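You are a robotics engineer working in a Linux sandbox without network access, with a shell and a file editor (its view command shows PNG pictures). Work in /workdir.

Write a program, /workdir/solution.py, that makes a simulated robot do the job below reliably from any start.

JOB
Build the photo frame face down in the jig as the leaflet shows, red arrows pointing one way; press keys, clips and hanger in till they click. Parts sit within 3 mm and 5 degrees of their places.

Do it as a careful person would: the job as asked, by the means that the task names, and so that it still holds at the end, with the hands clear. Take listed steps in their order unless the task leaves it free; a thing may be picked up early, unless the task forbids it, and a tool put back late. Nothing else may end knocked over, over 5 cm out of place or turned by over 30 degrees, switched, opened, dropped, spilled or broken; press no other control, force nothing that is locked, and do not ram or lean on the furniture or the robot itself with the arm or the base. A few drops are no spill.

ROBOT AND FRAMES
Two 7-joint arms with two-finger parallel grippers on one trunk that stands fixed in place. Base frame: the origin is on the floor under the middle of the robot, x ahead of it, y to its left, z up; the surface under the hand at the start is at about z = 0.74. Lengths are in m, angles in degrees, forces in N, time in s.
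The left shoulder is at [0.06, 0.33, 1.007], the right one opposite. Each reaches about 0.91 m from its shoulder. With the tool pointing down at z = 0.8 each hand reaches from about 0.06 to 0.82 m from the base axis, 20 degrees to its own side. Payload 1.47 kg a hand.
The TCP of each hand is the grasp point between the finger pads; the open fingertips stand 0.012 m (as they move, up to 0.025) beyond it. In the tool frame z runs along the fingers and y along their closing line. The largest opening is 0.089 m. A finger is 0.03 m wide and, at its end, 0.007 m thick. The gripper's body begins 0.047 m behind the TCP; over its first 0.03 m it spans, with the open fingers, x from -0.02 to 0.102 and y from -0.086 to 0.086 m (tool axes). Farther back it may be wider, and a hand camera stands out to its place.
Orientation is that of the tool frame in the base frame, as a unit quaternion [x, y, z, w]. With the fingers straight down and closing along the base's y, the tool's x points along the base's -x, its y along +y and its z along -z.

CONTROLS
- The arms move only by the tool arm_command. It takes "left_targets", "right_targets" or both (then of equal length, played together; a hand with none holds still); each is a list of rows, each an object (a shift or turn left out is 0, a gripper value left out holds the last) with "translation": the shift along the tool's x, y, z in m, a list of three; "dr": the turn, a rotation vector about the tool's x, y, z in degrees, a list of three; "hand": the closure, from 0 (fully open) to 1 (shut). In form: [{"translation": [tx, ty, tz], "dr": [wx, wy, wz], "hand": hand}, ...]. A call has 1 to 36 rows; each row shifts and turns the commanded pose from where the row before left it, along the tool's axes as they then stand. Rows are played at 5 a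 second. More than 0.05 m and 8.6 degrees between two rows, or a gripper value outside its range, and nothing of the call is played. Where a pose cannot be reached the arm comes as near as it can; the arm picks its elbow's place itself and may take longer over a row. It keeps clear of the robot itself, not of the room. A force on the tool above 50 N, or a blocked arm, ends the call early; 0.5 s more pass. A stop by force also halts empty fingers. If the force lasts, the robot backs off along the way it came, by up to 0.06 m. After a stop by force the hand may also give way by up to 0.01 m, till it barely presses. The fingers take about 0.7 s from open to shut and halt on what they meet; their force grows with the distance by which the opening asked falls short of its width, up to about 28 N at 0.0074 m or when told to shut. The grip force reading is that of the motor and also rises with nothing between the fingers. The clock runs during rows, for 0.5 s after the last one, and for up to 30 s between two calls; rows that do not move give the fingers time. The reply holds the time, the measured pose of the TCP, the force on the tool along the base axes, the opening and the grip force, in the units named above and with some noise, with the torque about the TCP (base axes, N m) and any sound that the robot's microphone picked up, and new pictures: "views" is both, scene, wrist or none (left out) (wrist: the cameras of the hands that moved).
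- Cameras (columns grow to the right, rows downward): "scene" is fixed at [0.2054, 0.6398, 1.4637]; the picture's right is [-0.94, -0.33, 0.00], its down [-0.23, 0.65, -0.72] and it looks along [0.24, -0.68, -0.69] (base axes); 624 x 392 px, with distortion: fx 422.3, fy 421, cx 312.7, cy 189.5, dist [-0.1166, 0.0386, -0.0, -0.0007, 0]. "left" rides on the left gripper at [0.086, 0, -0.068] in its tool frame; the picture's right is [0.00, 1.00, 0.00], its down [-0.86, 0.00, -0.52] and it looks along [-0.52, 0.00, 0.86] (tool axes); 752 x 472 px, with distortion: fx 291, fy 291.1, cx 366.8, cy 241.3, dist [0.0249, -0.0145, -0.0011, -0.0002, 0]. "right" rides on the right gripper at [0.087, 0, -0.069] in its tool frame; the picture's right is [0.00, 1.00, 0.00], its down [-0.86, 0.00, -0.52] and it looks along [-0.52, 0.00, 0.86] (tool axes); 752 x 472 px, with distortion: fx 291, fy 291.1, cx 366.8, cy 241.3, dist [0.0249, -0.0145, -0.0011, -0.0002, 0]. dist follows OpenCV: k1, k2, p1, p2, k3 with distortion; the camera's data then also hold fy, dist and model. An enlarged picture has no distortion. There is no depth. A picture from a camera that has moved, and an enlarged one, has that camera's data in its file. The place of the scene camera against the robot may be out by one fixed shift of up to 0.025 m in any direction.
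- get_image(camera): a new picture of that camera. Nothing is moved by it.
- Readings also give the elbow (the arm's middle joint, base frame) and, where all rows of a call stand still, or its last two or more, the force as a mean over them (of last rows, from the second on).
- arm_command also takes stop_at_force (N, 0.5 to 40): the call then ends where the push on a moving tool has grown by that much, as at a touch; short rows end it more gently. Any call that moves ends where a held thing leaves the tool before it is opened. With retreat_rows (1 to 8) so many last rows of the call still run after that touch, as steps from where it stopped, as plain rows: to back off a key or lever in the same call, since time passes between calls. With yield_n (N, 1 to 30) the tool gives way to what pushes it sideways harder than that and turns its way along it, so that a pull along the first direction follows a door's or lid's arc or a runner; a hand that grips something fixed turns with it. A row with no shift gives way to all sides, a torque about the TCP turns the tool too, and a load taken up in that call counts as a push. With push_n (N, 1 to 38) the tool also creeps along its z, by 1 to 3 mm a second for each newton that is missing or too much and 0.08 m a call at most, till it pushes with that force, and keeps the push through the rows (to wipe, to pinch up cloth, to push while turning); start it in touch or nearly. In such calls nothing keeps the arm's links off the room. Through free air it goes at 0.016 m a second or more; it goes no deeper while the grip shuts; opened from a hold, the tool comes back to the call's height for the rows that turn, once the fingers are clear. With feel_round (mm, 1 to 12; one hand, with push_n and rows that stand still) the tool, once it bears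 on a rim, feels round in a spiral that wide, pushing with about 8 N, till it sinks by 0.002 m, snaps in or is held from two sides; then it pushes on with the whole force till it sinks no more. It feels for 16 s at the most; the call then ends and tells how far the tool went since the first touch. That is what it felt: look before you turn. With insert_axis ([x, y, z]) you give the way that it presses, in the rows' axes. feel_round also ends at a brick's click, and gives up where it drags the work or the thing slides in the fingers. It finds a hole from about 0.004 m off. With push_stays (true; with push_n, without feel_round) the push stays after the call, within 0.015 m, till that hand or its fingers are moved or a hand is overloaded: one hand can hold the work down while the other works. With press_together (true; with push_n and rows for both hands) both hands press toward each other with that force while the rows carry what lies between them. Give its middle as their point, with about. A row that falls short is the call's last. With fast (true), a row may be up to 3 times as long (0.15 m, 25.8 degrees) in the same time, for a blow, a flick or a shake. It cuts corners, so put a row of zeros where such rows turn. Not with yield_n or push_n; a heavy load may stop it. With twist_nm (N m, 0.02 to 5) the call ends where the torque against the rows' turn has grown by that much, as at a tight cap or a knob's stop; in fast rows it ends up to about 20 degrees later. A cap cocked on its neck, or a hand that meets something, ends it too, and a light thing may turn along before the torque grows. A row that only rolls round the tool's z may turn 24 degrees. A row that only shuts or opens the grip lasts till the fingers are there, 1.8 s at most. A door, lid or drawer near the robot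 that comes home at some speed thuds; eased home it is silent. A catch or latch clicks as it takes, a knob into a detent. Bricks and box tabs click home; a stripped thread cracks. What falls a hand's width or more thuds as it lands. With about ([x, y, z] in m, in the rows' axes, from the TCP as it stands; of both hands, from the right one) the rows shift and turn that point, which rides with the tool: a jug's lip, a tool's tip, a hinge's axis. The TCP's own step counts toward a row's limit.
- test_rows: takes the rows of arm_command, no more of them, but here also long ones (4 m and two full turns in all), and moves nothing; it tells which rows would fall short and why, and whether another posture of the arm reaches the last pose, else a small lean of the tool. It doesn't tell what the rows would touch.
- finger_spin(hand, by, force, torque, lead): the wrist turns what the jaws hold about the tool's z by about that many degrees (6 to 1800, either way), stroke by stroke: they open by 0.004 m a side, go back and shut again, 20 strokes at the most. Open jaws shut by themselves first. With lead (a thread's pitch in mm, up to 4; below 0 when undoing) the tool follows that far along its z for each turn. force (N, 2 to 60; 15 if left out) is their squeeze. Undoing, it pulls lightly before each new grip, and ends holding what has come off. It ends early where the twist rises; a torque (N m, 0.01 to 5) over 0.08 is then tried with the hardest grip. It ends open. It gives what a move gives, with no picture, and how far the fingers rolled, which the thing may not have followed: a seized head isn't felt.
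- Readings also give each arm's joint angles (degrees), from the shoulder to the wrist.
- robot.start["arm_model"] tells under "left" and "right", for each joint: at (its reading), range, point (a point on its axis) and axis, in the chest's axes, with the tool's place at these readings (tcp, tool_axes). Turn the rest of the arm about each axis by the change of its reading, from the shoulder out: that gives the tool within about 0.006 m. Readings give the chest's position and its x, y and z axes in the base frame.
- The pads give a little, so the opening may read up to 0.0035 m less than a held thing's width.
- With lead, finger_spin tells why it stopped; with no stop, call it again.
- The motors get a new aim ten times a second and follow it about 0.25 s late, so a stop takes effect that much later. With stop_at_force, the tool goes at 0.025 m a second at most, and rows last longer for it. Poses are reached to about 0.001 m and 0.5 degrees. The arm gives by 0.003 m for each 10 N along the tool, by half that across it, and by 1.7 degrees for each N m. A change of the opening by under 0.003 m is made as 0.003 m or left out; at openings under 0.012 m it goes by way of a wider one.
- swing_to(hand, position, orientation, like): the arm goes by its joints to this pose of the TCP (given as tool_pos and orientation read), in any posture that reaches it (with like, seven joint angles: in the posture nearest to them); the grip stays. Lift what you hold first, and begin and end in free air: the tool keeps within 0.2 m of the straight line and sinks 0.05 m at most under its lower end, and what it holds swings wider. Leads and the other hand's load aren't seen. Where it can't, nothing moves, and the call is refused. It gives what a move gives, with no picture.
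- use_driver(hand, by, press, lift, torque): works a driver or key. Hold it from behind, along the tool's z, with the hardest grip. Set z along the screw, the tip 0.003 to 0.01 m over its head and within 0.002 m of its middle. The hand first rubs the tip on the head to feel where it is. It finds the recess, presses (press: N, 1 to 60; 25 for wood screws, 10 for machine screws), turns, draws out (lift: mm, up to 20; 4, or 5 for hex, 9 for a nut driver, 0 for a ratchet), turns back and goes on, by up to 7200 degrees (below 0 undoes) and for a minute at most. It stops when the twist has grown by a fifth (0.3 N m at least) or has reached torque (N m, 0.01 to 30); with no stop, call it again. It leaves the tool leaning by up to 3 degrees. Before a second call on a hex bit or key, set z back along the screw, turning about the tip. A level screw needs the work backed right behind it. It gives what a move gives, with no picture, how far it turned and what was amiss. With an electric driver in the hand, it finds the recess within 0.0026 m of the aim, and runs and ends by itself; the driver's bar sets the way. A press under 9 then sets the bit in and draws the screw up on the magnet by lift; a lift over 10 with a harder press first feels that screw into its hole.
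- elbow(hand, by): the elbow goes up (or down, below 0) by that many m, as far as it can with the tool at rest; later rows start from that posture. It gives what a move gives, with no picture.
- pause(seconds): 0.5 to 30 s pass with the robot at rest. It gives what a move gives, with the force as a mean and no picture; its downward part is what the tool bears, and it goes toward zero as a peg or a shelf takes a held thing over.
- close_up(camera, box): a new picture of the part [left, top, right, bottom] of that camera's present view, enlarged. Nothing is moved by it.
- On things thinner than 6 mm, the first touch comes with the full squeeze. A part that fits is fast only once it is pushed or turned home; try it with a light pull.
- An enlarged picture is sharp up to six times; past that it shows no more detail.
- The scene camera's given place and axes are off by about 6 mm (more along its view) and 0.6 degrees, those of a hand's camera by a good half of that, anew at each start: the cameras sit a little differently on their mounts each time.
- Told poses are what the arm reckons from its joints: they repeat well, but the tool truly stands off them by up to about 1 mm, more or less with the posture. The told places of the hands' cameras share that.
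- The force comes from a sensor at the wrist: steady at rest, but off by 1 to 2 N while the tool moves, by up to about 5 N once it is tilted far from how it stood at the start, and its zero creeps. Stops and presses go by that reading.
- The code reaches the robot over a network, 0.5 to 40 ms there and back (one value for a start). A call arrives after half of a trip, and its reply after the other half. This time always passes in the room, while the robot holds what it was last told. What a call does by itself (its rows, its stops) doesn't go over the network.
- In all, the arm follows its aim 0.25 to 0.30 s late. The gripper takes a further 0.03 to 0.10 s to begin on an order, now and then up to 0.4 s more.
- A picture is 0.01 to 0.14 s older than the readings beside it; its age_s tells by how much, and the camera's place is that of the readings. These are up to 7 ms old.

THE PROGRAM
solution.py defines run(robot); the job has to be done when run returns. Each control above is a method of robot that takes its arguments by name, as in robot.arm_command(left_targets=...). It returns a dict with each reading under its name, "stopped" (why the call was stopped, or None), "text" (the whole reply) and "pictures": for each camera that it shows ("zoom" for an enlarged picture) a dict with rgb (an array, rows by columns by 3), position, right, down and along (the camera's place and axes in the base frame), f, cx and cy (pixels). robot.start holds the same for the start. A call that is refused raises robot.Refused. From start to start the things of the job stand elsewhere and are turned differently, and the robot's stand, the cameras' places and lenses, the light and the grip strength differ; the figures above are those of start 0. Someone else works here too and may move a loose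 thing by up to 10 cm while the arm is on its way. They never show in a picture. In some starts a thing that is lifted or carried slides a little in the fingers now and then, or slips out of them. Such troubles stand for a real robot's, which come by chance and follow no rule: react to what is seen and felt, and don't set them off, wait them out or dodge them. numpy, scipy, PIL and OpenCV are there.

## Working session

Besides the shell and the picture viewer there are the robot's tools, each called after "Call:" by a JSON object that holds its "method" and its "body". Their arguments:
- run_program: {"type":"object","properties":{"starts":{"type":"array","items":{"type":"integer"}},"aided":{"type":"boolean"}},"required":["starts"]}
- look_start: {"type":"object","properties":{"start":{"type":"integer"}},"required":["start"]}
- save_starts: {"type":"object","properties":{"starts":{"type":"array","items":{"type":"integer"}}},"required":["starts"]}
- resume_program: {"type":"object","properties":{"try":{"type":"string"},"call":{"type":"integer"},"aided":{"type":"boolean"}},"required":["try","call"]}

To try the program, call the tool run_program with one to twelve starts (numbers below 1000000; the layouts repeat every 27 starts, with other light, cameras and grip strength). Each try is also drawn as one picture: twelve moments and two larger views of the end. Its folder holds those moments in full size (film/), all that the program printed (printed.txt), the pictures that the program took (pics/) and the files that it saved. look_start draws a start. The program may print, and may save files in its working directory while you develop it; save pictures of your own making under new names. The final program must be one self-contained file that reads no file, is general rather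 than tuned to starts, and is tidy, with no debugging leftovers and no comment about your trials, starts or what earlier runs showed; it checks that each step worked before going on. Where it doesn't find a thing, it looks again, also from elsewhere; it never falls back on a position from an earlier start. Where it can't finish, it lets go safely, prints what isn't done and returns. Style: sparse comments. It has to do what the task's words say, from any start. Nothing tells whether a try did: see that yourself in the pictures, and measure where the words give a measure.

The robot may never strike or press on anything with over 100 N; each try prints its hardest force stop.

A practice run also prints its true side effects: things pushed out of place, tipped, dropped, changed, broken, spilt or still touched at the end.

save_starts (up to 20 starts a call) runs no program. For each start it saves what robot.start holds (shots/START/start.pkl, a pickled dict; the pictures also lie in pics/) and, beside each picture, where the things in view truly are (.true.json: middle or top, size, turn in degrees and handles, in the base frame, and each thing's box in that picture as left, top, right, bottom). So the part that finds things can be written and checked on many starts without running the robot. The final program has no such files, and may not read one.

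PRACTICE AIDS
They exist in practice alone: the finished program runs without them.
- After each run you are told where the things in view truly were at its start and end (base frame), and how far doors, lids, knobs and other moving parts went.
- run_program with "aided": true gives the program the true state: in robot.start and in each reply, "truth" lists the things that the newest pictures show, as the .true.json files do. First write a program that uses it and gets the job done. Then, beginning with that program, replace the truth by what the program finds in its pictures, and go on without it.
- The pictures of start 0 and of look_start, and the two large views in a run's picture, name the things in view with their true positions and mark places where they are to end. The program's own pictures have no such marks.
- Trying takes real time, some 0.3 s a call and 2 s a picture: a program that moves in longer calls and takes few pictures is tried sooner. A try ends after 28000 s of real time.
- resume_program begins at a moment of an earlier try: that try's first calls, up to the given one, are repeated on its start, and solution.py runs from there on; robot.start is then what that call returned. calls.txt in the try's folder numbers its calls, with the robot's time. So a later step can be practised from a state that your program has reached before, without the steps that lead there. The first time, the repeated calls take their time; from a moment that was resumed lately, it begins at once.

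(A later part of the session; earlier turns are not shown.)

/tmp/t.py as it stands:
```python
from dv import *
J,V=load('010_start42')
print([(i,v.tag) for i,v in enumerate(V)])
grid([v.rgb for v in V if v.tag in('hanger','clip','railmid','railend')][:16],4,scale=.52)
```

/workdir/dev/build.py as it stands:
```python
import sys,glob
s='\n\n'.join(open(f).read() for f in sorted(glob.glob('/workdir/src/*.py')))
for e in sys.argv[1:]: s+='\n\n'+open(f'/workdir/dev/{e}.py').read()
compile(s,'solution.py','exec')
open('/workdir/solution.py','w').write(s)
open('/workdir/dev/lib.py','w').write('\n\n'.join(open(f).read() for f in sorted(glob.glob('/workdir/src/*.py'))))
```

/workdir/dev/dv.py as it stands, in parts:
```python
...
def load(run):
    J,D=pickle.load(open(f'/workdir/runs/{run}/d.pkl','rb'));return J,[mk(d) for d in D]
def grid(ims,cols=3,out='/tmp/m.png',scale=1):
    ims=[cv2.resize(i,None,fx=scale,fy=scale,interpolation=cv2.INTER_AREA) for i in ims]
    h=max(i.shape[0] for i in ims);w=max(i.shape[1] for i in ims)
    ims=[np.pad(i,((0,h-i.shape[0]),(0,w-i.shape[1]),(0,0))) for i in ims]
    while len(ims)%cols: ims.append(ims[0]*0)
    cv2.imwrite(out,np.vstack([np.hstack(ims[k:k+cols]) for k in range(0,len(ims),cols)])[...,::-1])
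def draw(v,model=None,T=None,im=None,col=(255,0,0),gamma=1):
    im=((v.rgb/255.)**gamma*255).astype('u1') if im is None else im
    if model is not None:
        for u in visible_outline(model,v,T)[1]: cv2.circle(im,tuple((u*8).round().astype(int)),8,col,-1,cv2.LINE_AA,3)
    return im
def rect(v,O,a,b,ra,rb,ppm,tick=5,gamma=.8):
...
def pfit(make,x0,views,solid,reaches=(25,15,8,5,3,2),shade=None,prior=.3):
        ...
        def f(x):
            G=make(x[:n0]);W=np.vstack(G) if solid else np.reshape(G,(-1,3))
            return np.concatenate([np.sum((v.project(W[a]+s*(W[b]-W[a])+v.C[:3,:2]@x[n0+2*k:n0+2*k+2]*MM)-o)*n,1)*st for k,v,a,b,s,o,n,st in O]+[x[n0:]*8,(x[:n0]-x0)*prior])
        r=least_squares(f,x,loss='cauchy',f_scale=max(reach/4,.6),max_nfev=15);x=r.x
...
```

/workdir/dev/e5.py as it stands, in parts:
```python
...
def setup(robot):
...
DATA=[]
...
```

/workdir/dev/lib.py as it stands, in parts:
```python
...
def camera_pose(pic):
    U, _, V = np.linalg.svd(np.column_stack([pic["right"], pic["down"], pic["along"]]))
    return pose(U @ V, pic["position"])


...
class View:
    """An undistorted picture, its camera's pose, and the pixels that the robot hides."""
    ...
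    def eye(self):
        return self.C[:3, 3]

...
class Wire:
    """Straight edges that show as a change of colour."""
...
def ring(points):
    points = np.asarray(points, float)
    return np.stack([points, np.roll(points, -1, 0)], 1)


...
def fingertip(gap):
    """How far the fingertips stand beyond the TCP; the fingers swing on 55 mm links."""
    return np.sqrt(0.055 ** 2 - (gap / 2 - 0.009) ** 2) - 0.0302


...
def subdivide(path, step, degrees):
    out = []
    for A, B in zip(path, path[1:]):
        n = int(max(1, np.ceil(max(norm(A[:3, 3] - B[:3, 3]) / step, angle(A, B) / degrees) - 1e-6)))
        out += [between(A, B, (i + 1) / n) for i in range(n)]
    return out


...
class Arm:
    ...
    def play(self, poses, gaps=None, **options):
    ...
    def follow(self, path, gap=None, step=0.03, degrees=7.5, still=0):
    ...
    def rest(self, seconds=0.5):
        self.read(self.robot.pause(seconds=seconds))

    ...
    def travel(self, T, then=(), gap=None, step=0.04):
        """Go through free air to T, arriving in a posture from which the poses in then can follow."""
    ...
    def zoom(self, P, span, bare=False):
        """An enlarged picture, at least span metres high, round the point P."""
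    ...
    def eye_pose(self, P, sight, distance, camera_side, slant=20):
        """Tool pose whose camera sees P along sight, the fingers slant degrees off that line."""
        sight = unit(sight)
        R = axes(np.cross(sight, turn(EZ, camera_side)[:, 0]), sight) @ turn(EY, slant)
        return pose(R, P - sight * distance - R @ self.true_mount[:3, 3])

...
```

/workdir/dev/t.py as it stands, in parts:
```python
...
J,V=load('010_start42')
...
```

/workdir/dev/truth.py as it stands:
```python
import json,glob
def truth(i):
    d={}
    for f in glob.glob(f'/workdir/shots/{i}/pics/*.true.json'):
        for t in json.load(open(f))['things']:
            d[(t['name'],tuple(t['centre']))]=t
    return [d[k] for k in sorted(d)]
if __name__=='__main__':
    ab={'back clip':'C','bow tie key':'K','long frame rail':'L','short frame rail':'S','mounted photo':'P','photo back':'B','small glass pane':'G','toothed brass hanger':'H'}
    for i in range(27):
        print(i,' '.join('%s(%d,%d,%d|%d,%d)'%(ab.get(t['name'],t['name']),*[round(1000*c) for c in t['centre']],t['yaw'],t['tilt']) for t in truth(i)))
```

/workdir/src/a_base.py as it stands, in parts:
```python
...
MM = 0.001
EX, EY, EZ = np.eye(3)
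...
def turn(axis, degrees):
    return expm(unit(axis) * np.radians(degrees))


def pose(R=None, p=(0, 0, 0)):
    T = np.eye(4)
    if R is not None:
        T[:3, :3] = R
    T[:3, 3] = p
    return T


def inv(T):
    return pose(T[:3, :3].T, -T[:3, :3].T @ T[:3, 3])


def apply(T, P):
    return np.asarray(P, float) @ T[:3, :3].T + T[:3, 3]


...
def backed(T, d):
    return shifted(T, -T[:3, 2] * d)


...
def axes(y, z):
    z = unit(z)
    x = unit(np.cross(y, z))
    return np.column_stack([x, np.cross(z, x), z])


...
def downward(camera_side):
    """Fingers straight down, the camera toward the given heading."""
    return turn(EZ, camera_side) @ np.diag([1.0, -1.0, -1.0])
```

View /workdir/start0/pics/000_scene.png

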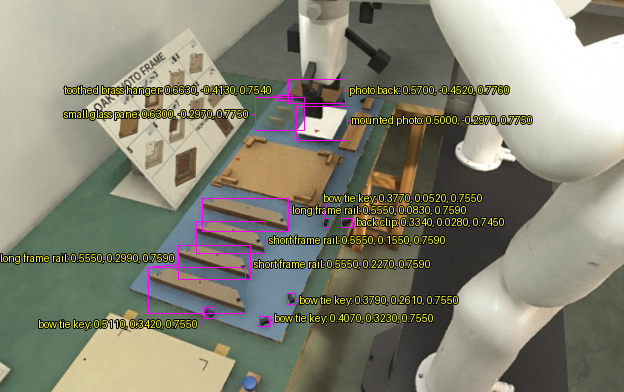

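```bash
cd /workdir/dev && cat > t2.py <<'E'
from truth import *
import numpy as np
ab={'back clip':'C','bow tie key':'K','long frame rail':'L','short frame rail':'S','mounted photo':'P','photo back':'B','small glass pane':'G','toothed brass hanger':'H'}
for i in range(27):
    T=truth(i);J=np.array([t for t in T if t['name']=='mounted photo'][0]['centre'])+[.045,.215,-.026]
    print(i,'J(%d,%d)'%(J[0]*1000+.5,J[1]*1000),' '.join('%s(%d,%d,%d|%d,%d)'%(ab.get(t['name'],t['name']),*np.round(1000*(t['centre']-J)),t['yaw'],t['tilt']) for t in T if ab.get(t['name'],'x') in 'CKH' or (ab.get(t['name'],'x') in 'LS' and (abs(t['yaw'])>1 or t['tilt']))))
E
python3 t2.py
sed -i 's/+\[x\[n0:\]\*8,/+[np.tile(x[n0:]*1.0,60),/' dv.py && python3 t.py
```

```text
0 J(545,-81) C(-211,-314,-4|-170,106) C(-211,110,-4|136,106) C(-119,-398,5|168,106) C(-60,-376,5|-148,106) K(-168,134,6|134,0) K(-166,343,6|-180,0) K(-138,405,6|-90,0) K(-34,424,6|-149,0) H(118,-331,5|42,0)
1 J(495,-32) C(-203,-125,-4|-178,106) C(79,-128,5|130,106) C(113,-361,5|-77,106) C(119,-387,5|125,106) K(-167,323,6|20,0) K(-148,444,-3|49,0) K(-99,287,6|-106,0) K(99,427,6|-54,0) L(-200,113,1|90,0) H(18,-448,-1|124,17)
2 J(445,-81) C(-187,48,-3|-180,44) C(-144,-370,15|20,0) C(-75,-369,5|-58,106) C(-11,-126,5|-96,106) K(-192,349,-3|113,0) K(-178,442,-4|-9,90) K(-109,218,6|-129,0) K(-108,320,6|15,0) L(-33,446,10|130,0) S(75,300,10|173,0) H(-198,-123,-5|-125,90)
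3 J(595,-32) C(-212,-378,-4|68,106) C(-124,-443,-8|-105,0) C(-80,-345,5|-42,106) C(123,-383,5|30,106) K(-195,143,-3|-116,0) K(-100,289,6|106,0) K(91,364,6|-81,0) K(149,167,6|-61,0) L(43,423,10|179,0) H(-193,-111,1|-166,15)
4 J(645,17) C(-192,-90,-1|166,180) C(-192,-2,-4|-66,106) C(-107,-324,5|-25,106) C(-84,-416,5|-63,106) K(-192,112,-4|-77,90) K(-165,173,6|60,0) K(-127,236,6|127,0) K(120,218,6|-144,0) L(-97,415,10|-172,0) S(-30,304,10|11,0) H(22,-252,5|76,0)
5 J(595,68) C(-195,-88,-4|-8,106) C(-106,-314,5|149,106) C(-97,-376,5|177,106) C(139,-341,5|31,106) K(-189,98,-4|106,90) K(-166,52,6|-59,0) K(-104,249,6|150,0) K(18,426,6|-109,0) H(0,-439,0|46,33)
6 J(445,-131) C(-214,-168,-4|128,106) C(-197,-379,-4|-169,106) C(-170,-326,5|24,106) C(114,-329,5|-63,106) K(-192,245,-3|31,0) K(-179,63,6|144,0) K(-164,334,6|-25,0) K(-95,248,6|180,0) L(-1,410,10|173,0) H(-109,-361,5|-70,0)
7 J(645,17) C(-212,-427,-4|173,106) C(-85,-330,5|57,106) C(19,-123,5|76,106) C(117,-334,5|54,106) K(-173,148,6|-19,0) K(-173,340,6|13,0) K(-103,300,6|138,0) K(-76,444,-4|-178,90) S(31,307,10|9,0) H(-158,-435,3|87,89)
8 J(445,-131) C(-210,-388,-4|104,106) C(-198,-237,-1|156,180) C(-173,-26,5|28,106) C(-160,65,5|-15,106) K(-195,370,-4|76,90) K(-107,244,6|-28,0) K(50,442,-3|57,0) K(58,338,6|-88,0) L(-93,170,10|176,0) S(-106,304,10|5,0) H(-31,-445,-5|-180,138)
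9 J(595,-81) C(-200,-360,-4|116,106) C(-132,-440,-4|84,106) C(-73,-413,5|-82,106) C(-44,-128,5|-120,106) K(-194,88,-4|103,90) K(-193,396,-3|136,0) K(-192,216,-3|41,0) K(-140,412,6|96,0) L(56,381,10|13,0) H(-156,-445,1|-76,15)
10 J(495,-81) C(-200,-280,-1|118,180) C(-192,122,-4|-154,106) C(-167,-101,5|1,106) C(-77,-384,5|-136,106) K(-196,424,-3|2,0) K(-80,390,6|-132,0) K(-70,446,-1|173,90) K(114,298,6|42,0) L(76,393,10|4,0) S(-32,316,10|-178,0) H(-77,-448,-4|-14,180)
11 J(495,-32) C(-208,-181,-4|72,106) C(-191,-347,-4|-162,50) C(-86,-331,5|94,106) C(72,-460,-4|56,106) K(-179,15,6|48,0) K(-158,369,6|-83,0) K(-100,294,6|-167,0) K(4,445,-3|76,0) H(-30,-446,-4|13,180)
12 J(495,-32) C(-187,-416,-4|-33,106) C(-174,-145,5|-10,106) C(-97,-160,5|-10,106) C(-85,-352,5|170,106) K(-189,176,-3|-43,0) K(-173,75,6|44,0) K(-133,207,6|122,0) K(-129,336,6|63,0) L(36,415,10|-22,0) H(157,-271,0|47,30)
13 J(645,17) C(-204,-322,-1|-123,180) C(-201,-126,-4|151,106) C(-69,-318,5|-83,106) C(-64,-369,5|122,106) K(-188,349,-3|147,0) K(-178,429,6|-71,0) K(-150,156,6|-165,0) K(-50,427,6|17,0) H(-85,-421,5|-22,0)
14 J(545,-32) C(-183,-456,-4|-122,106) C(-107,-382,5|86,106) C(-106,-318,5|153,106) C(14,-122,5|107,106) K(-158,444,-4|-14,90) K(-131,222,6|28,0) K(-39,453,-3|-9,180) K(115,285,6|96,0) L(-51,134,10|176,0) H(-188,-128,1|-168,15)
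15 J(445,-32) C(-187,-27,-4|-140,106) C(-21,-125,5|-63,106) C(19,-205,5|46,106) C(39,-307,5|174,106) K(-196,135,-1|-102,90) K(-191,201,-4|167,90) K(-158,26,6|175,0) K(-102,294,6|85,0) L(-71,413,10|-7,0) L(-9,173,10|9,0) H(-106,-311,5|92,0)
16 J(595,-32) C(-175,-313,5|5,106) C(-175,-171,5|-2,106) C(167,-156,-4|-97,106) C(186,-291,-4|89,106) K(-143,135,6|-134,0) K(-143,381,6|-176,0) K(-99,415,6|102,0) K(-61,123,6|-2,0) L(62,439,10|-142,0) H(-130,-120,4|-29,90)
17 J(445,-32) C(-208,-80,-4|135,106) C(-207,130,-4|-9,106) C(-158,6,5|-7,106) K(-195,-42,-1|80,90) K(-170,213,6|151,0) K(-147,411,6|-48,0) K(-126,207,6|-110,0) L(13,416,10|161,0) S(58,315,10|-8,0) H(-173,-404,3|-127,10)
18 J(495,-32) C(-177,-207,5|2,106) C(-165,-116,5|-27,106) C(-112,-125,5|-168,106) C(14,-304,5|178,106) K(-191,212,-4|105,90) K(-170,50,6|-179,0) K(-135,169,6|149,0) K(-109,304,6|-59,0) L(-16,430,10|166,0) H(-60,-427,5|-176,0)
19 J(645,17) C(-131,-341,5|-123,106) C(-64,-390,5|-20,106) C(33,-311,5|-111,106) C(140,-123,5|-67,106) K(-194,411,-4|-70,90) K(-167,53,6|38,0) K(-106,442,-3|-168,0) K(49,426,6|56,0) H(-150,-418,4|119,90)
20 J(395,-32) C(-216,-401,-4|69,106) C(-191,-36,-4|-58,106) C(-104,-367,5|-143,106) C(-54,-440,-1|-92,180) K(-99,307,6|-120,0) K(-75,378,6|-63,0) K(49,124,6|-178,0) L(80,396,10|-164,0) H(-140,-380,12|-90,0)
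21 J(495,-32) C(-142,-141,11|-8,0) C(-79,-420,5|34,106) C(-74,-304,5|32,106) C(165,-283,-4|118,106) K(-190,306,-3|20,0) K(-173,43,6|101,0) K(-146,215,6|-98,0) K(135,266,6|55,0) L(-18,446,3|-180,28) H(71,-119,5|5,0)
22 J(645,17) C(-204,-129,-4|178,106) C(-187,-377,1|-177,102) C(-105,-173,5|171,106) K(-156,342,6|80,0) K(-151,198,6|-7,0) K(-133,148,6|27,0) K(-130,442,-1|-163,90) L(27,159,10|-16,0) L(33,382,10|-6,0) H(-192,-77,-4|81,0)
23 J(445,-81) C(-122,-291,12|101,1) C(25,-185,5|-151,106) C(109,-308,5|-101,106) C(173,-272,-4|-157,106) K(-190,370,-3|-69,0) K(-51,152,6|-149,0) K(11,174,6|-91,0) K(138,184,6|16,0) L(-200,95,1|90,0) S(56,308,10|16,0) H(-71,-317,5|-53,0)
24 J(445,-131) C(-204,-352,-4|88,106) C(-160,-328,5|60,106) C(-137,-423,5|91,106) K(-195,146,-4|-102,90) K(-150,146,6|97,0) K(-108,359,6|178,0) K(-96,323,6|-40,0) L(58,145,10|-170,0) L(140,404,10|175,0) S(77,316,10|-176,0) H(137,-341,5|-69,0)
25 J(545,-81) C(-211,-130,-4|-176,106) C(-188,-371,-4|-155,106) C(-177,-262,5|24,106) C(-100,-288,5|-111,106) K(-190,229,-3|-127,0) K(-188,444,-4|-105,90) K(-143,199,6|67,0) K(-75,363,6|-1,0) L(47,436,10|134,0) H(-62,-378,5|81,0)
26 J(545,-81) C(-203,-351,-4|159,106) C(-169,16,5|-6,106) C(-105,-185,5|162,106) C(69,-127,5|-71,106) K(-191,409,-3|151,0) K(-164,190,6|-83,0) K(-94,335,6|98,0) K(-50,352,6|22,0) L(-37,448,6|167,12) S(59,328,10|-162,0) H(-192,-164,-5|66,90)
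med 0.11 shifts 2.7
jig [  0.25   0.75  -0.66   0.1    0.15  -0.08 107.34  82.32  10.12   3.04  22.21  19.18  75.31  50.3    8.31]
med 0.11 shifts 0.32
rail [ 0.2  -0.1   0.65  0.07 -0.04  0.1  81.89  3.34  5.3   8.21  3.06 -2.98  1.9 ]
med 0.17 shifts 0.22
key [-0.15 -0.18  0.49  0.28  0.08 -0.37  2.85  4.81  7.89  5.79]
med 0.19 shifts 0.42
clip 0.9354249627438265 [-0.63  0.02  0.48 -1.19  1.06 -3.49  5.33 -1.1   4.12 16.29  1.98  2.45 -4.89  8.93  9.88  0.47  1.71  7.06  5.96  0.83] [-0.96 -0.08 -0.28  0.75]
med 0.3 shifts 0.35
hanger [ 0.1  -0.63  0.13 -2.25 -0.81 -0.58 23.04  4.43  0.09 11.91  4.08  6.55  0.65]
```

View /tmp/m.png

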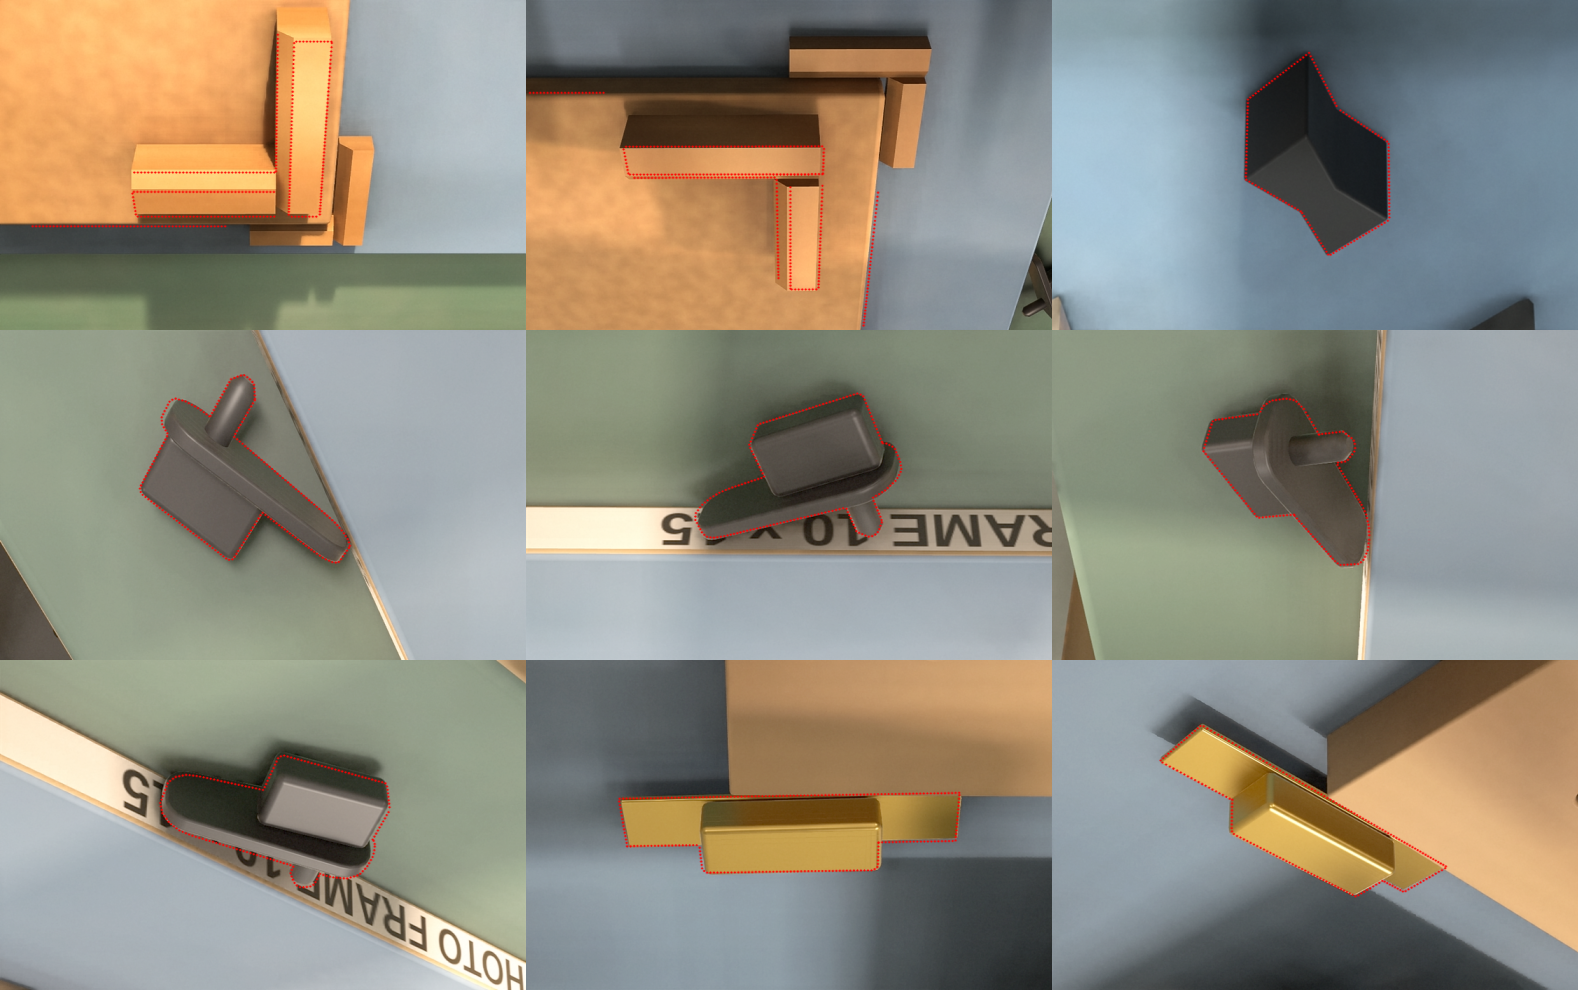

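```bash
cd /workdir/dev && cat > t2.py <<'E'
from dv import *
J,V=load('010_start42')
grid([draw(V[i],gamma=.8) for i in range(12,27)],3,scale=.62)
E
python3 t2.py
```

```text
(no output)
```

View /tmp/m.png

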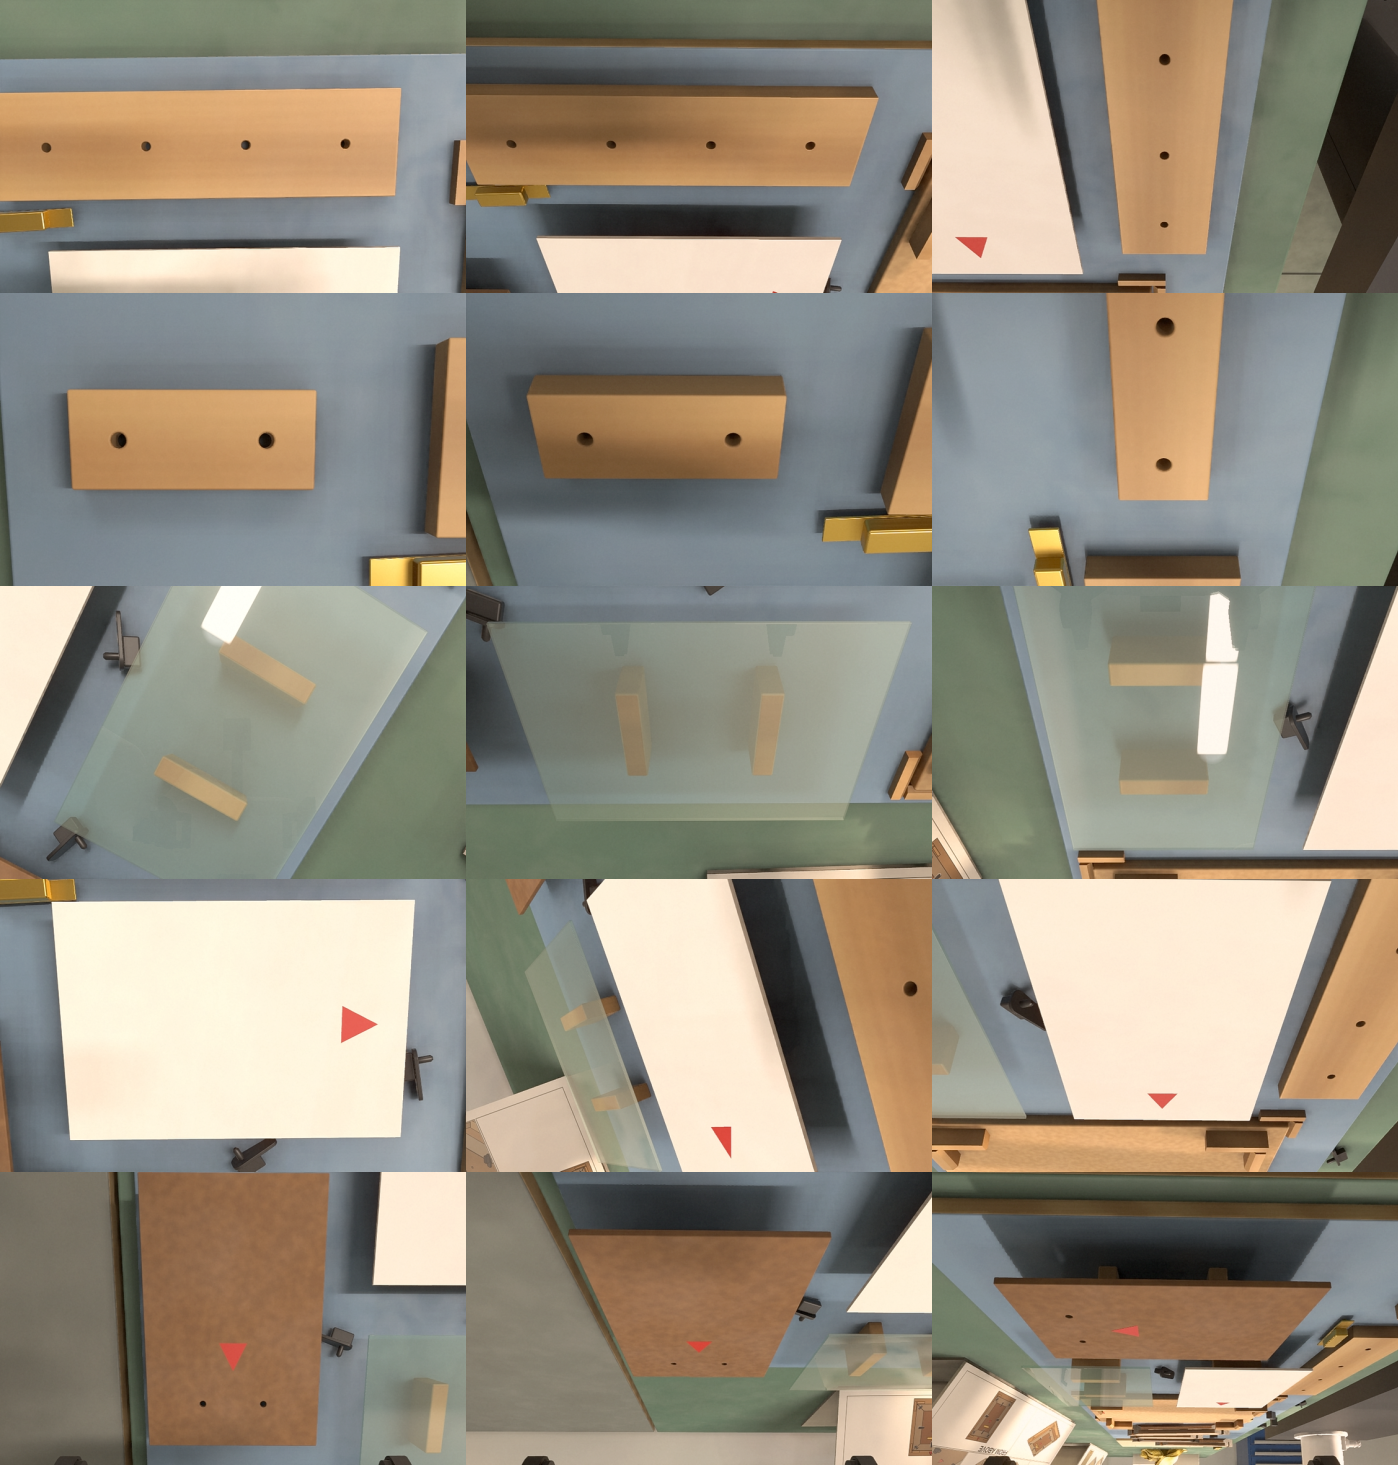

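```bash
cd /workdir/dev && cat > t2.py <<'E'
from dv import *
J,V=load('010_start42')
a=np.linspace(0,2*np.pi,17)[:-1]
def rct(x0,x1,y0,y1,z): return ring([[x0,y0,z],[x1,y0,z],[x1,y1,z],[x0,y1,z]])
def circ(x,y,z,r): return ring(np.c_[x+r*np.cos(a),y+r*np.sin(a),[z]*16])
ims=[]
def go(name,f,x0,vs,show,reaches=(25,15,8,5,3,2)):
    mk=lambda x:J+np.vstack(f(x))*MM
    x=pfit(mk,x0,[V[i] for i in vs],False,reaches);print(name,x)
    for i in show: ims.append(draw(V[i],Wire(mk(x)),np.eye(4),gamma=.8))
go('holder',lambda x:[rct(*x[:5])]+[circ(x[5],x[6]+k*x[7],x[4],x[8]) for k in(-1.5,-.5,.5,1.5)],[-165,-115,-300,-120,10,-140,-210,46,2],[12,13,14],[13])
go('holder2',lambda x:[rct(*x[:5])]+[circ(x[5],x[6]+k*x[7],x[4],x[8]) for k in(-.5,.5)],[-152,-128,-400,-340,10,-140,-370,36,2],[15,16,17],[16])
go('bars',lambda x:[rct(x[0],x[1],-215+s*x[2],-215+s*x[3],x[4]) for s in(1,-1)]+[rct(*x[5:10])],[64,106,25,33,25,34,136,-291,-139,27],[18,19,20],[19])
go('photo',lambda x:[rct(*x[:5]),ring([[x[5],x[6],x[4]],[x[5]-x[8],x[7],x[4]],[x[5]+x[8],x[7],x[4]]])],[-96,6,-291,-139,27,-45,-152,-168,8],[21,23],[23],(10,5,3,2))
go('back',lambda x:[rct(*x[:5]),ring([[x[6],x[5],x[4]],[x[7],x[5]-x[8],x[4]],[x[7],x[5]+x[8],x[4]]])]+[circ(x[9],x[5]+k*x[10],x[4],x[11]) for k in(-1,1)],[-51,101,-421,-319,28,-370,54,38,8,75,18,2],[24,25,26],[24,26],(10,5,3,2))
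grid(ims,3,scale=.7)
E
python3 t2.py
```

```text
med 0.07 shifts 0.29
holder [-163.39 -115.49 -296.25 -109.76    8.99 -140.55 -210.02   45.84    1.34]
med 0.07 shifts 0.26
holder2 [-151.18 -127.34 -399.43 -330.73    9.2  -140.09 -369.51   35.96    2.04]
med 0.2 shifts 0.42
bars [  63.89  106.84   25.14   34.52   25.22   34.38  136.6  -290.83 -139.66   26.03]
med 0.08 shifts 0.08
photo [ -95.13    6.91 -290.52 -138.52   26.27  -44.02 -151.52 -167.52    8.04]
med 0.12 shifts 0.16
back [ -50.85  102.1  -420.77 -319.07   27.75 -369.9    56.37   40.07    8.19   76.08   18.01    1.85]
```

View /tmp/m.png

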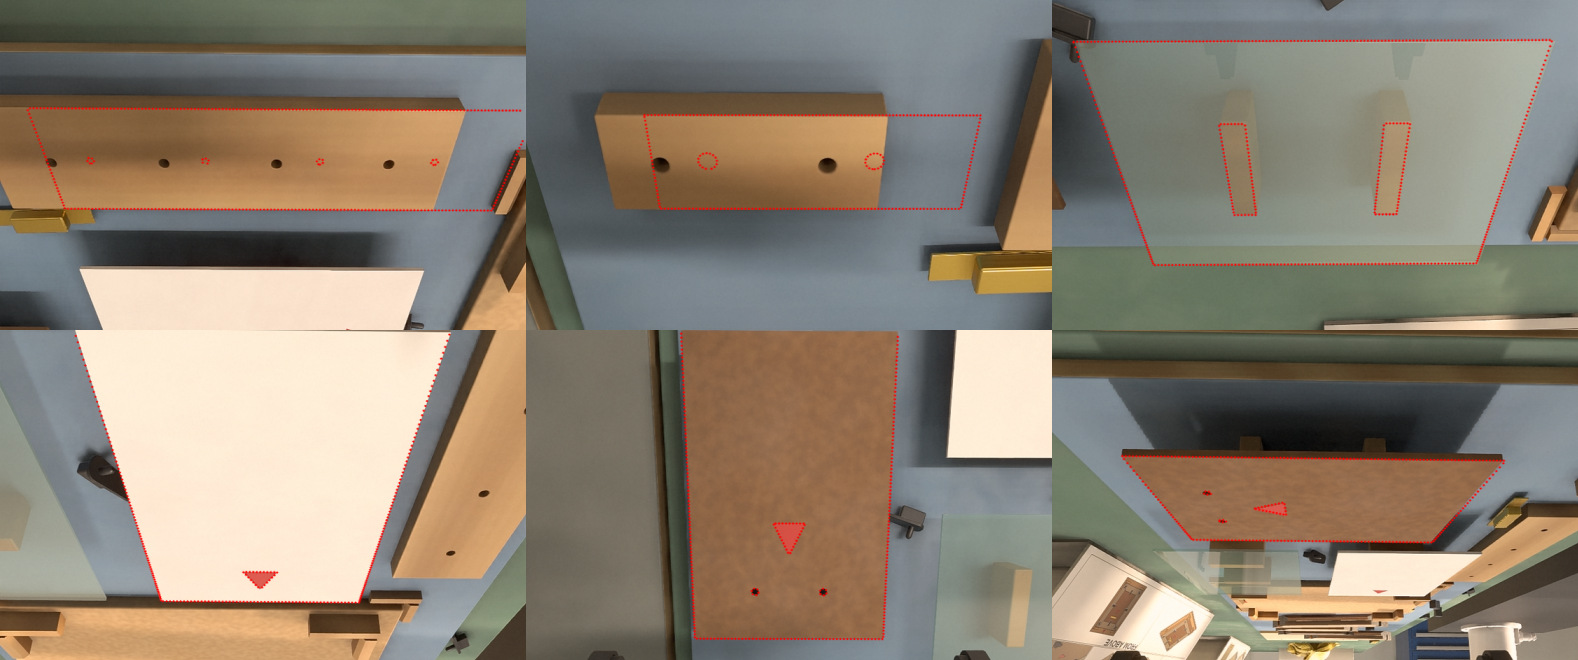

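```bash
cd /workdir/dev && sed -i 's/\[-165,-115,-300,-120,10,-140,-210,46,2\]/[-163,-116,-320,-137,10,-140,-228,45,2]/; s/\[-152,-128,-400,-340,10,-140,-370,36,2\]/[-152,-128,-410,-350,10,-140,-380,36,2]/; /^go(.bars/d; /^go(.photo/d; /^go(.back/d' t2.py && cat >> t2.py <<'E'
import pickle
for i in (21,23,20,2):
    s=pickle.load(open(f'/workdir/shots/{i}/start.pkl','rb'));p=s['pictures']['right'];v=View(p,camera_pose(p))
    from truth import truth
    Jx=np.array([t for t in truth(i) if t['name']=='mounted photo'][0]['centre'])+[.045,.215,-.026]
    ims.append(rect(v,Jx+[0,0,.01],(0,-1,0),(-1,0,0),(50,520),(-60,260),1.6,tick=25))
grid(ims,3,scale=.75)
E
python3 t2.py
```

```text
med 0.13 shifts 0.36
holder [-163.42 -115.59 -318.4  -135.19    9.26 -139.47 -226.65   45.07    2.16]
med 0.16 shifts 0.32
holder2 [-151.23 -127.4  -409.42 -349.59    9.25 -139.28 -379.49   36.11    1.99]
```

View /tmp/m.png

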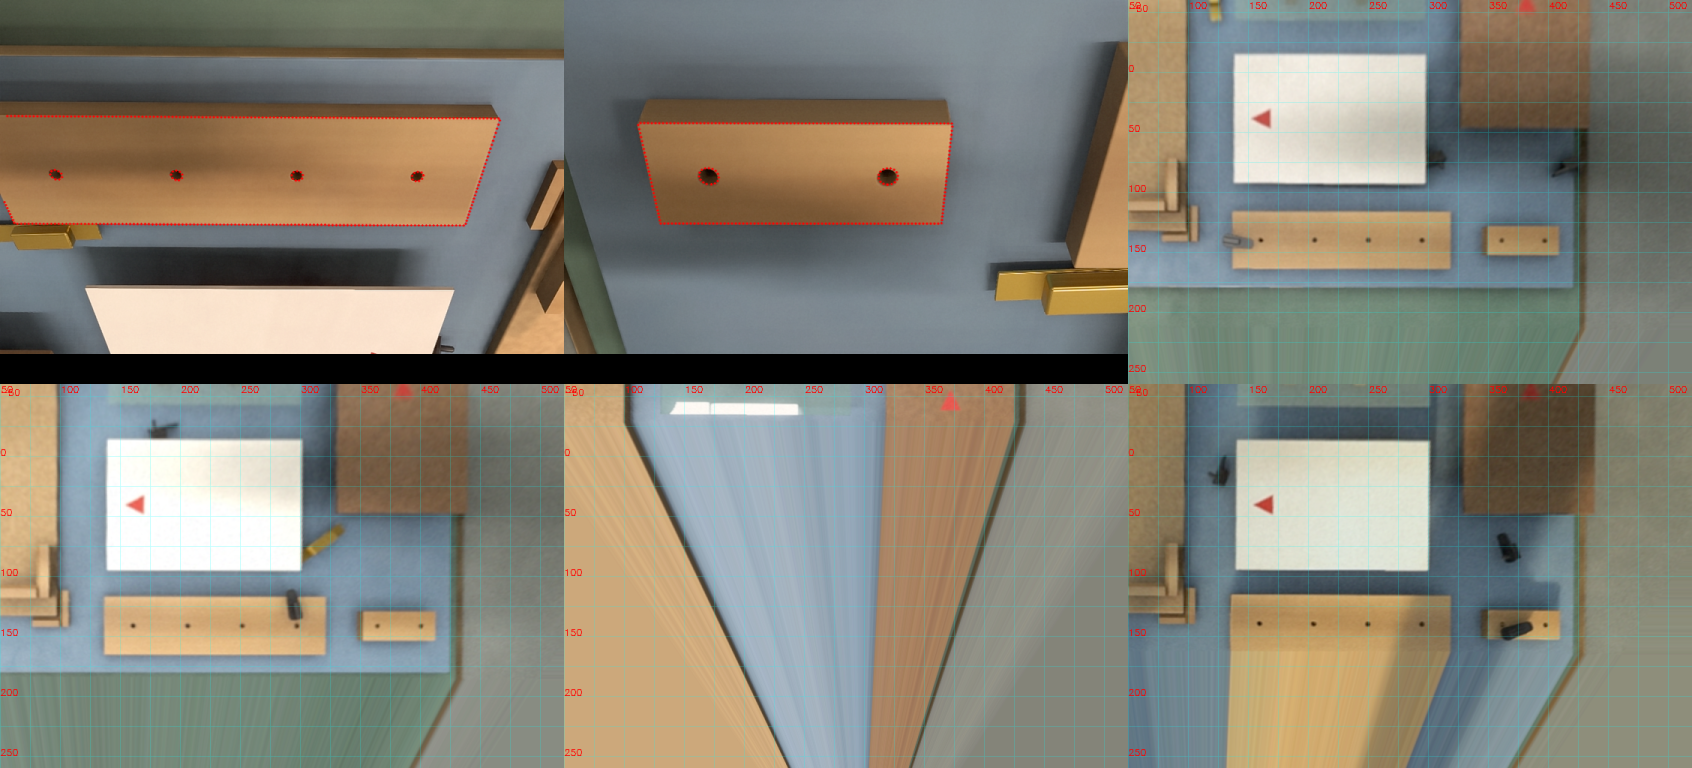

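```bash
cd /workdir
cat > dev/e7.py <<'E'
def run(robot):
    L,R,J,park=setup(robot)
    try:
        park(R)
        # gripper outline, seen by the left camera
        for gap,side in ((.02,90),(.005,90),(.045,90),(.02,180),(.02,-90)):
            R.travel(pose(downward(side+180),[.42,-.12,.86]),gap=gap);R.rest(1)
            P=apply(R.T,[0,0,-.06])
            L.travel(L.eye_pose(P,(0,-1,-.25),.32,180,20));L.rest()
            for Q,span in((P,.22),(apply(R.T,[0,0,-.015]),.1)):
                v=L.zoom(Q,span,bare=True);DATA.append(dict(tag='hand',T=R.T,g=R.gap,**v.__dict__))
        park(L);park(R)
        H=np.array([.42,0,.84])
        A=pose(axes((1,0,0),turn(EX,53)@-EZ));B=pose(axes((0,1,0),turn(EX,-53)@-EZ))
        if A[2,0]<0: A=A@pose(turn(EZ,180))
        A[:3,3]=H-A[:3,:3]@[.0135,0,fingertip(.026)-.004];B[:3,3]=H-B[:3,:3]@[0,0,fingertip(.005)+.004]
        print(A,B)
        R.travel(A,gap=.026);L.travel(backed(B,.06),gap=.011)
        for d in (.03,.02,.01,.005,.002,0):
            r=L.play(subdivide([L.aim,backed(B,d)],.01,5));print(d,(L.T[:3,3]-backed(B,d)[:3,3])*1000,r['stopped'],L.force,r['text'][:150].replace('\n','|'))
        for a in (L,R):
            v=a.zoom(H,.07,bare=True);DATA.append(dict(tag='ho',T=a.other.T,g=a.other.gap,**v.__dict__))
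        print(L.q,R.q)
        L.follow([backed(B,.08)])
    finally: pickle.dump((J,DATA),open('d.pkl','wb'))
E
python3 dev/build.py e5 e7
```

```text
(no output)
```

Call:
{"method": "run_program", "body": {"starts": [0], "aided": true}}

```text
start 0: the program ran to its end; ended at 102 s after 61 calls; force stops 0; side effects: none; picture: runs/011_start0/film.png
truly, at the start (base frame, m): short frame rail middle [0.555, 0.155, 0.759], turned 0.0 degrees; long frame rail middle [0.555, 0.083, 0.759], turned 0.0 degrees; short frame rail middle [0.555, 0.227, 0.759], turned 0.0 degrees; long frame rail middle [0.555, 0.299, 0.759], turned 0.0 degrees; small glass pane middle [0.63, -0.297, 0.775], turned 0.0 degrees; mounted photo middle [0.5, -0.297, 0.775], turned 0.0 degrees; photo back middle [0.57, -0.452, 0.776], turned -90.0 degrees; bow tie key middle [0.511, 0.342, 0.755], turned -149.0 degrees; back clip middle [0.334, 0.028, 0.745], turned 136.0 degrees; bow tie key middle [0.377, 0.052, 0.755], turned 134.0 degrees; back clip middle [0.334, -0.396, 0.745], turned -170.0 degrees; bow tie key middle [0.379, 0.261, 0.755], turned -180.0 degrees; back clip middle [0.426, -0.48, 0.754], turned 168.0 degrees; bow tie key middle [0.407, 0.323, 0.755], turned -90.0 degrees; back clip middle [0.485, -0.458, 0.754], turned -148.0 degrees; toothed brass hanger middle [0.663, -0.413, 0.754], turned 42.0 degrees
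truly, at the end (base frame, m): short frame rail middle [0.555, 0.155, 0.759], turned 0.0 degrees; long frame rail middle [0.555, 0.083, 0.759], turned 0.0 degrees; short frame rail middle [0.555, 0.227, 0.759], turned 0.0 degrees; long frame rail middle [0.555, 0.299, 0.759], turned 0.0 degrees; small glass pane middle [0.63, -0.297, 0.775], turned 0.0 degrees; mounted photo middle [0.5, -0.297, 0.775], turned 0.0 degrees; photo back middle [0.57, -0.452, 0.776], turned -90.0 degrees; bow tie key middle [0.511, 0.342, 0.755], turned -149.0 degrees; back clip middle [0.334, 0.028, 0.745], turned 136.0 degrees; bow tie key middle [0.377, 0.052, 0.755], turned 134.0 degrees; back clip middle [0.334, -0.396, 0.745], turned -170.0 degrees; bow tie key middle [0.379, 0.261, 0.755], turned -180.0 degrees; back clip middle [0.426, -0.48, 0.754], turned 168.0 degrees; bow tie key middle [0.407, 0.323, 0.755], turned -90.0 degrees; back clip middle [0.485, -0.458, 0.754], turned -148.0 degrees; toothed brass hanger middle [0.663, -0.413, 0.754], turned 42.0 degrees
left 1.0 [-3.41 -3.4  -7.93] [-0.19  0.25 -0.02] 1.2583284378051758
right 1.0 [ 2.23  0.09 -1.52] [-0.42 -0.07  0.36] 1.1385908126831055
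[[-0.    1.    0.    0.42]
 [ 0.6   0.    0.8  -0.02]
 [ 0.8   0.   -0.6   0.84]
 [ 0.    0.    0.    1.  ]] [[-1.    0.    0.    0.42]
 [ 0.    0.6  -0.8   0.02]
 [-0.   -0.8  -0.6   0.86]
 [ 0.    0.    0.    1.  ]]
0.03 [ 0.7  -1.05  0.55] None [-0.3  0.1  0.1] time: 96.2|left_tool_pos: [0.4207, 0.0456, 0.8757]|left_orientation: [0.0, 0.894, -0.449, 0.001]|left_wrist_force: [-0.3, 0.1, 0.1]|left_wrist_torque:
0.02 [ 0.7  -1.27 -0.04] None [0.4 0.4 0.2] time: 97.0|left_tool_pos: [0.4207, 0.0374, 0.8691]|left_orientation: [0.0, 0.894, -0.449, 0.001]|left_wrist_force: [0.4, 0.4, 0.2]|left_wrist_torque: 
0.01 [ 0.3  -1.38  0.38] None [0.1 0.3 0.4] time: 97.7|left_tool_pos: [0.4203, 0.0293, 0.8635]|left_orientation: [0.0, 0.894, -0.449, 0.001]|left_wrist_force: [0.1, 0.3, 0.4]|left_wrist_torque: 
0.005 [ 0.9  -0.89  0.69] None [0.1 0.2 0.3] time: 98.5|left_tool_pos: [0.4209, 0.0258, 0.8608]|left_orientation: [0.0, 0.894, -0.449, 0.001]|left_wrist_force: [0.1, 0.2, 0.3]|left_wrist_torque: 
0.002 [ 0.7  -0.79  0.8 ] None [ 0.1  0.1 -0.2] time: 99.2|left_tool_pos: [0.4207, 0.0235, 0.8591]|left_orientation: [0.0, 0.894, -0.449, 0.001]|left_wrist_force: [0.1, 0.1, -0.2]|left_wrist_torque:
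0 [ 0.5  -0.99  0.6 ] None [0.2 0.3 0. ] time: 100.0|left_tool_pos: [0.4205, 0.0217, 0.8577]|left_orientation: [0.0, 0.894, -0.449, 0.001]|left_wrist_force: [0.2, 0.3, 0.0]|left_wrist_torque:
[ -0.5   7.3  26.  139.9  84.7  43.9 133.6] [  45.8    9.5  -21.4  139.7   89.5   49.3 -139.3]
```

```bash
cd /workdir/dev && cat > t2.py <<'E'
from dv import *
J,V=load('011_start0')
ims=[]
for i in (0,2,4,6,8):
    v=V[i];T=v.T;loc=apply(inv(T),v.eye);print(i,v.g,loc)
    a=T[:3,1] if abs(loc[0])>abs(loc[1]) else T[:3,0]
    off=np.cross(a,T[:3,2]);off=off*np.sign(off@(v.eye-T[:3,3]))*.01
    im=rect(v,T[:3,3]+off,a,T[:3,2],(-80,80) if i!=6 else (-70,120),(-140,35),3.2,tick=10,gamma=.55)
    ims.append(im)
ims.append(np.vstack([cv2.resize(draw(V[i],gamma=.6),None,fx=.6,fy=.6) for i in(10,11)]))
grid(ims,3)
E
python3 t2.py
```

```text
0 0.0195 [-0.31 -0.   -0.14]
2 0.0057 [-0.31 -0.   -0.14]
4 0.0447 [-0.31 -0.   -0.14]
6 0.0195 [ 0.   -0.31 -0.14]
8 0.0195 [ 0.31  0.   -0.14]
```

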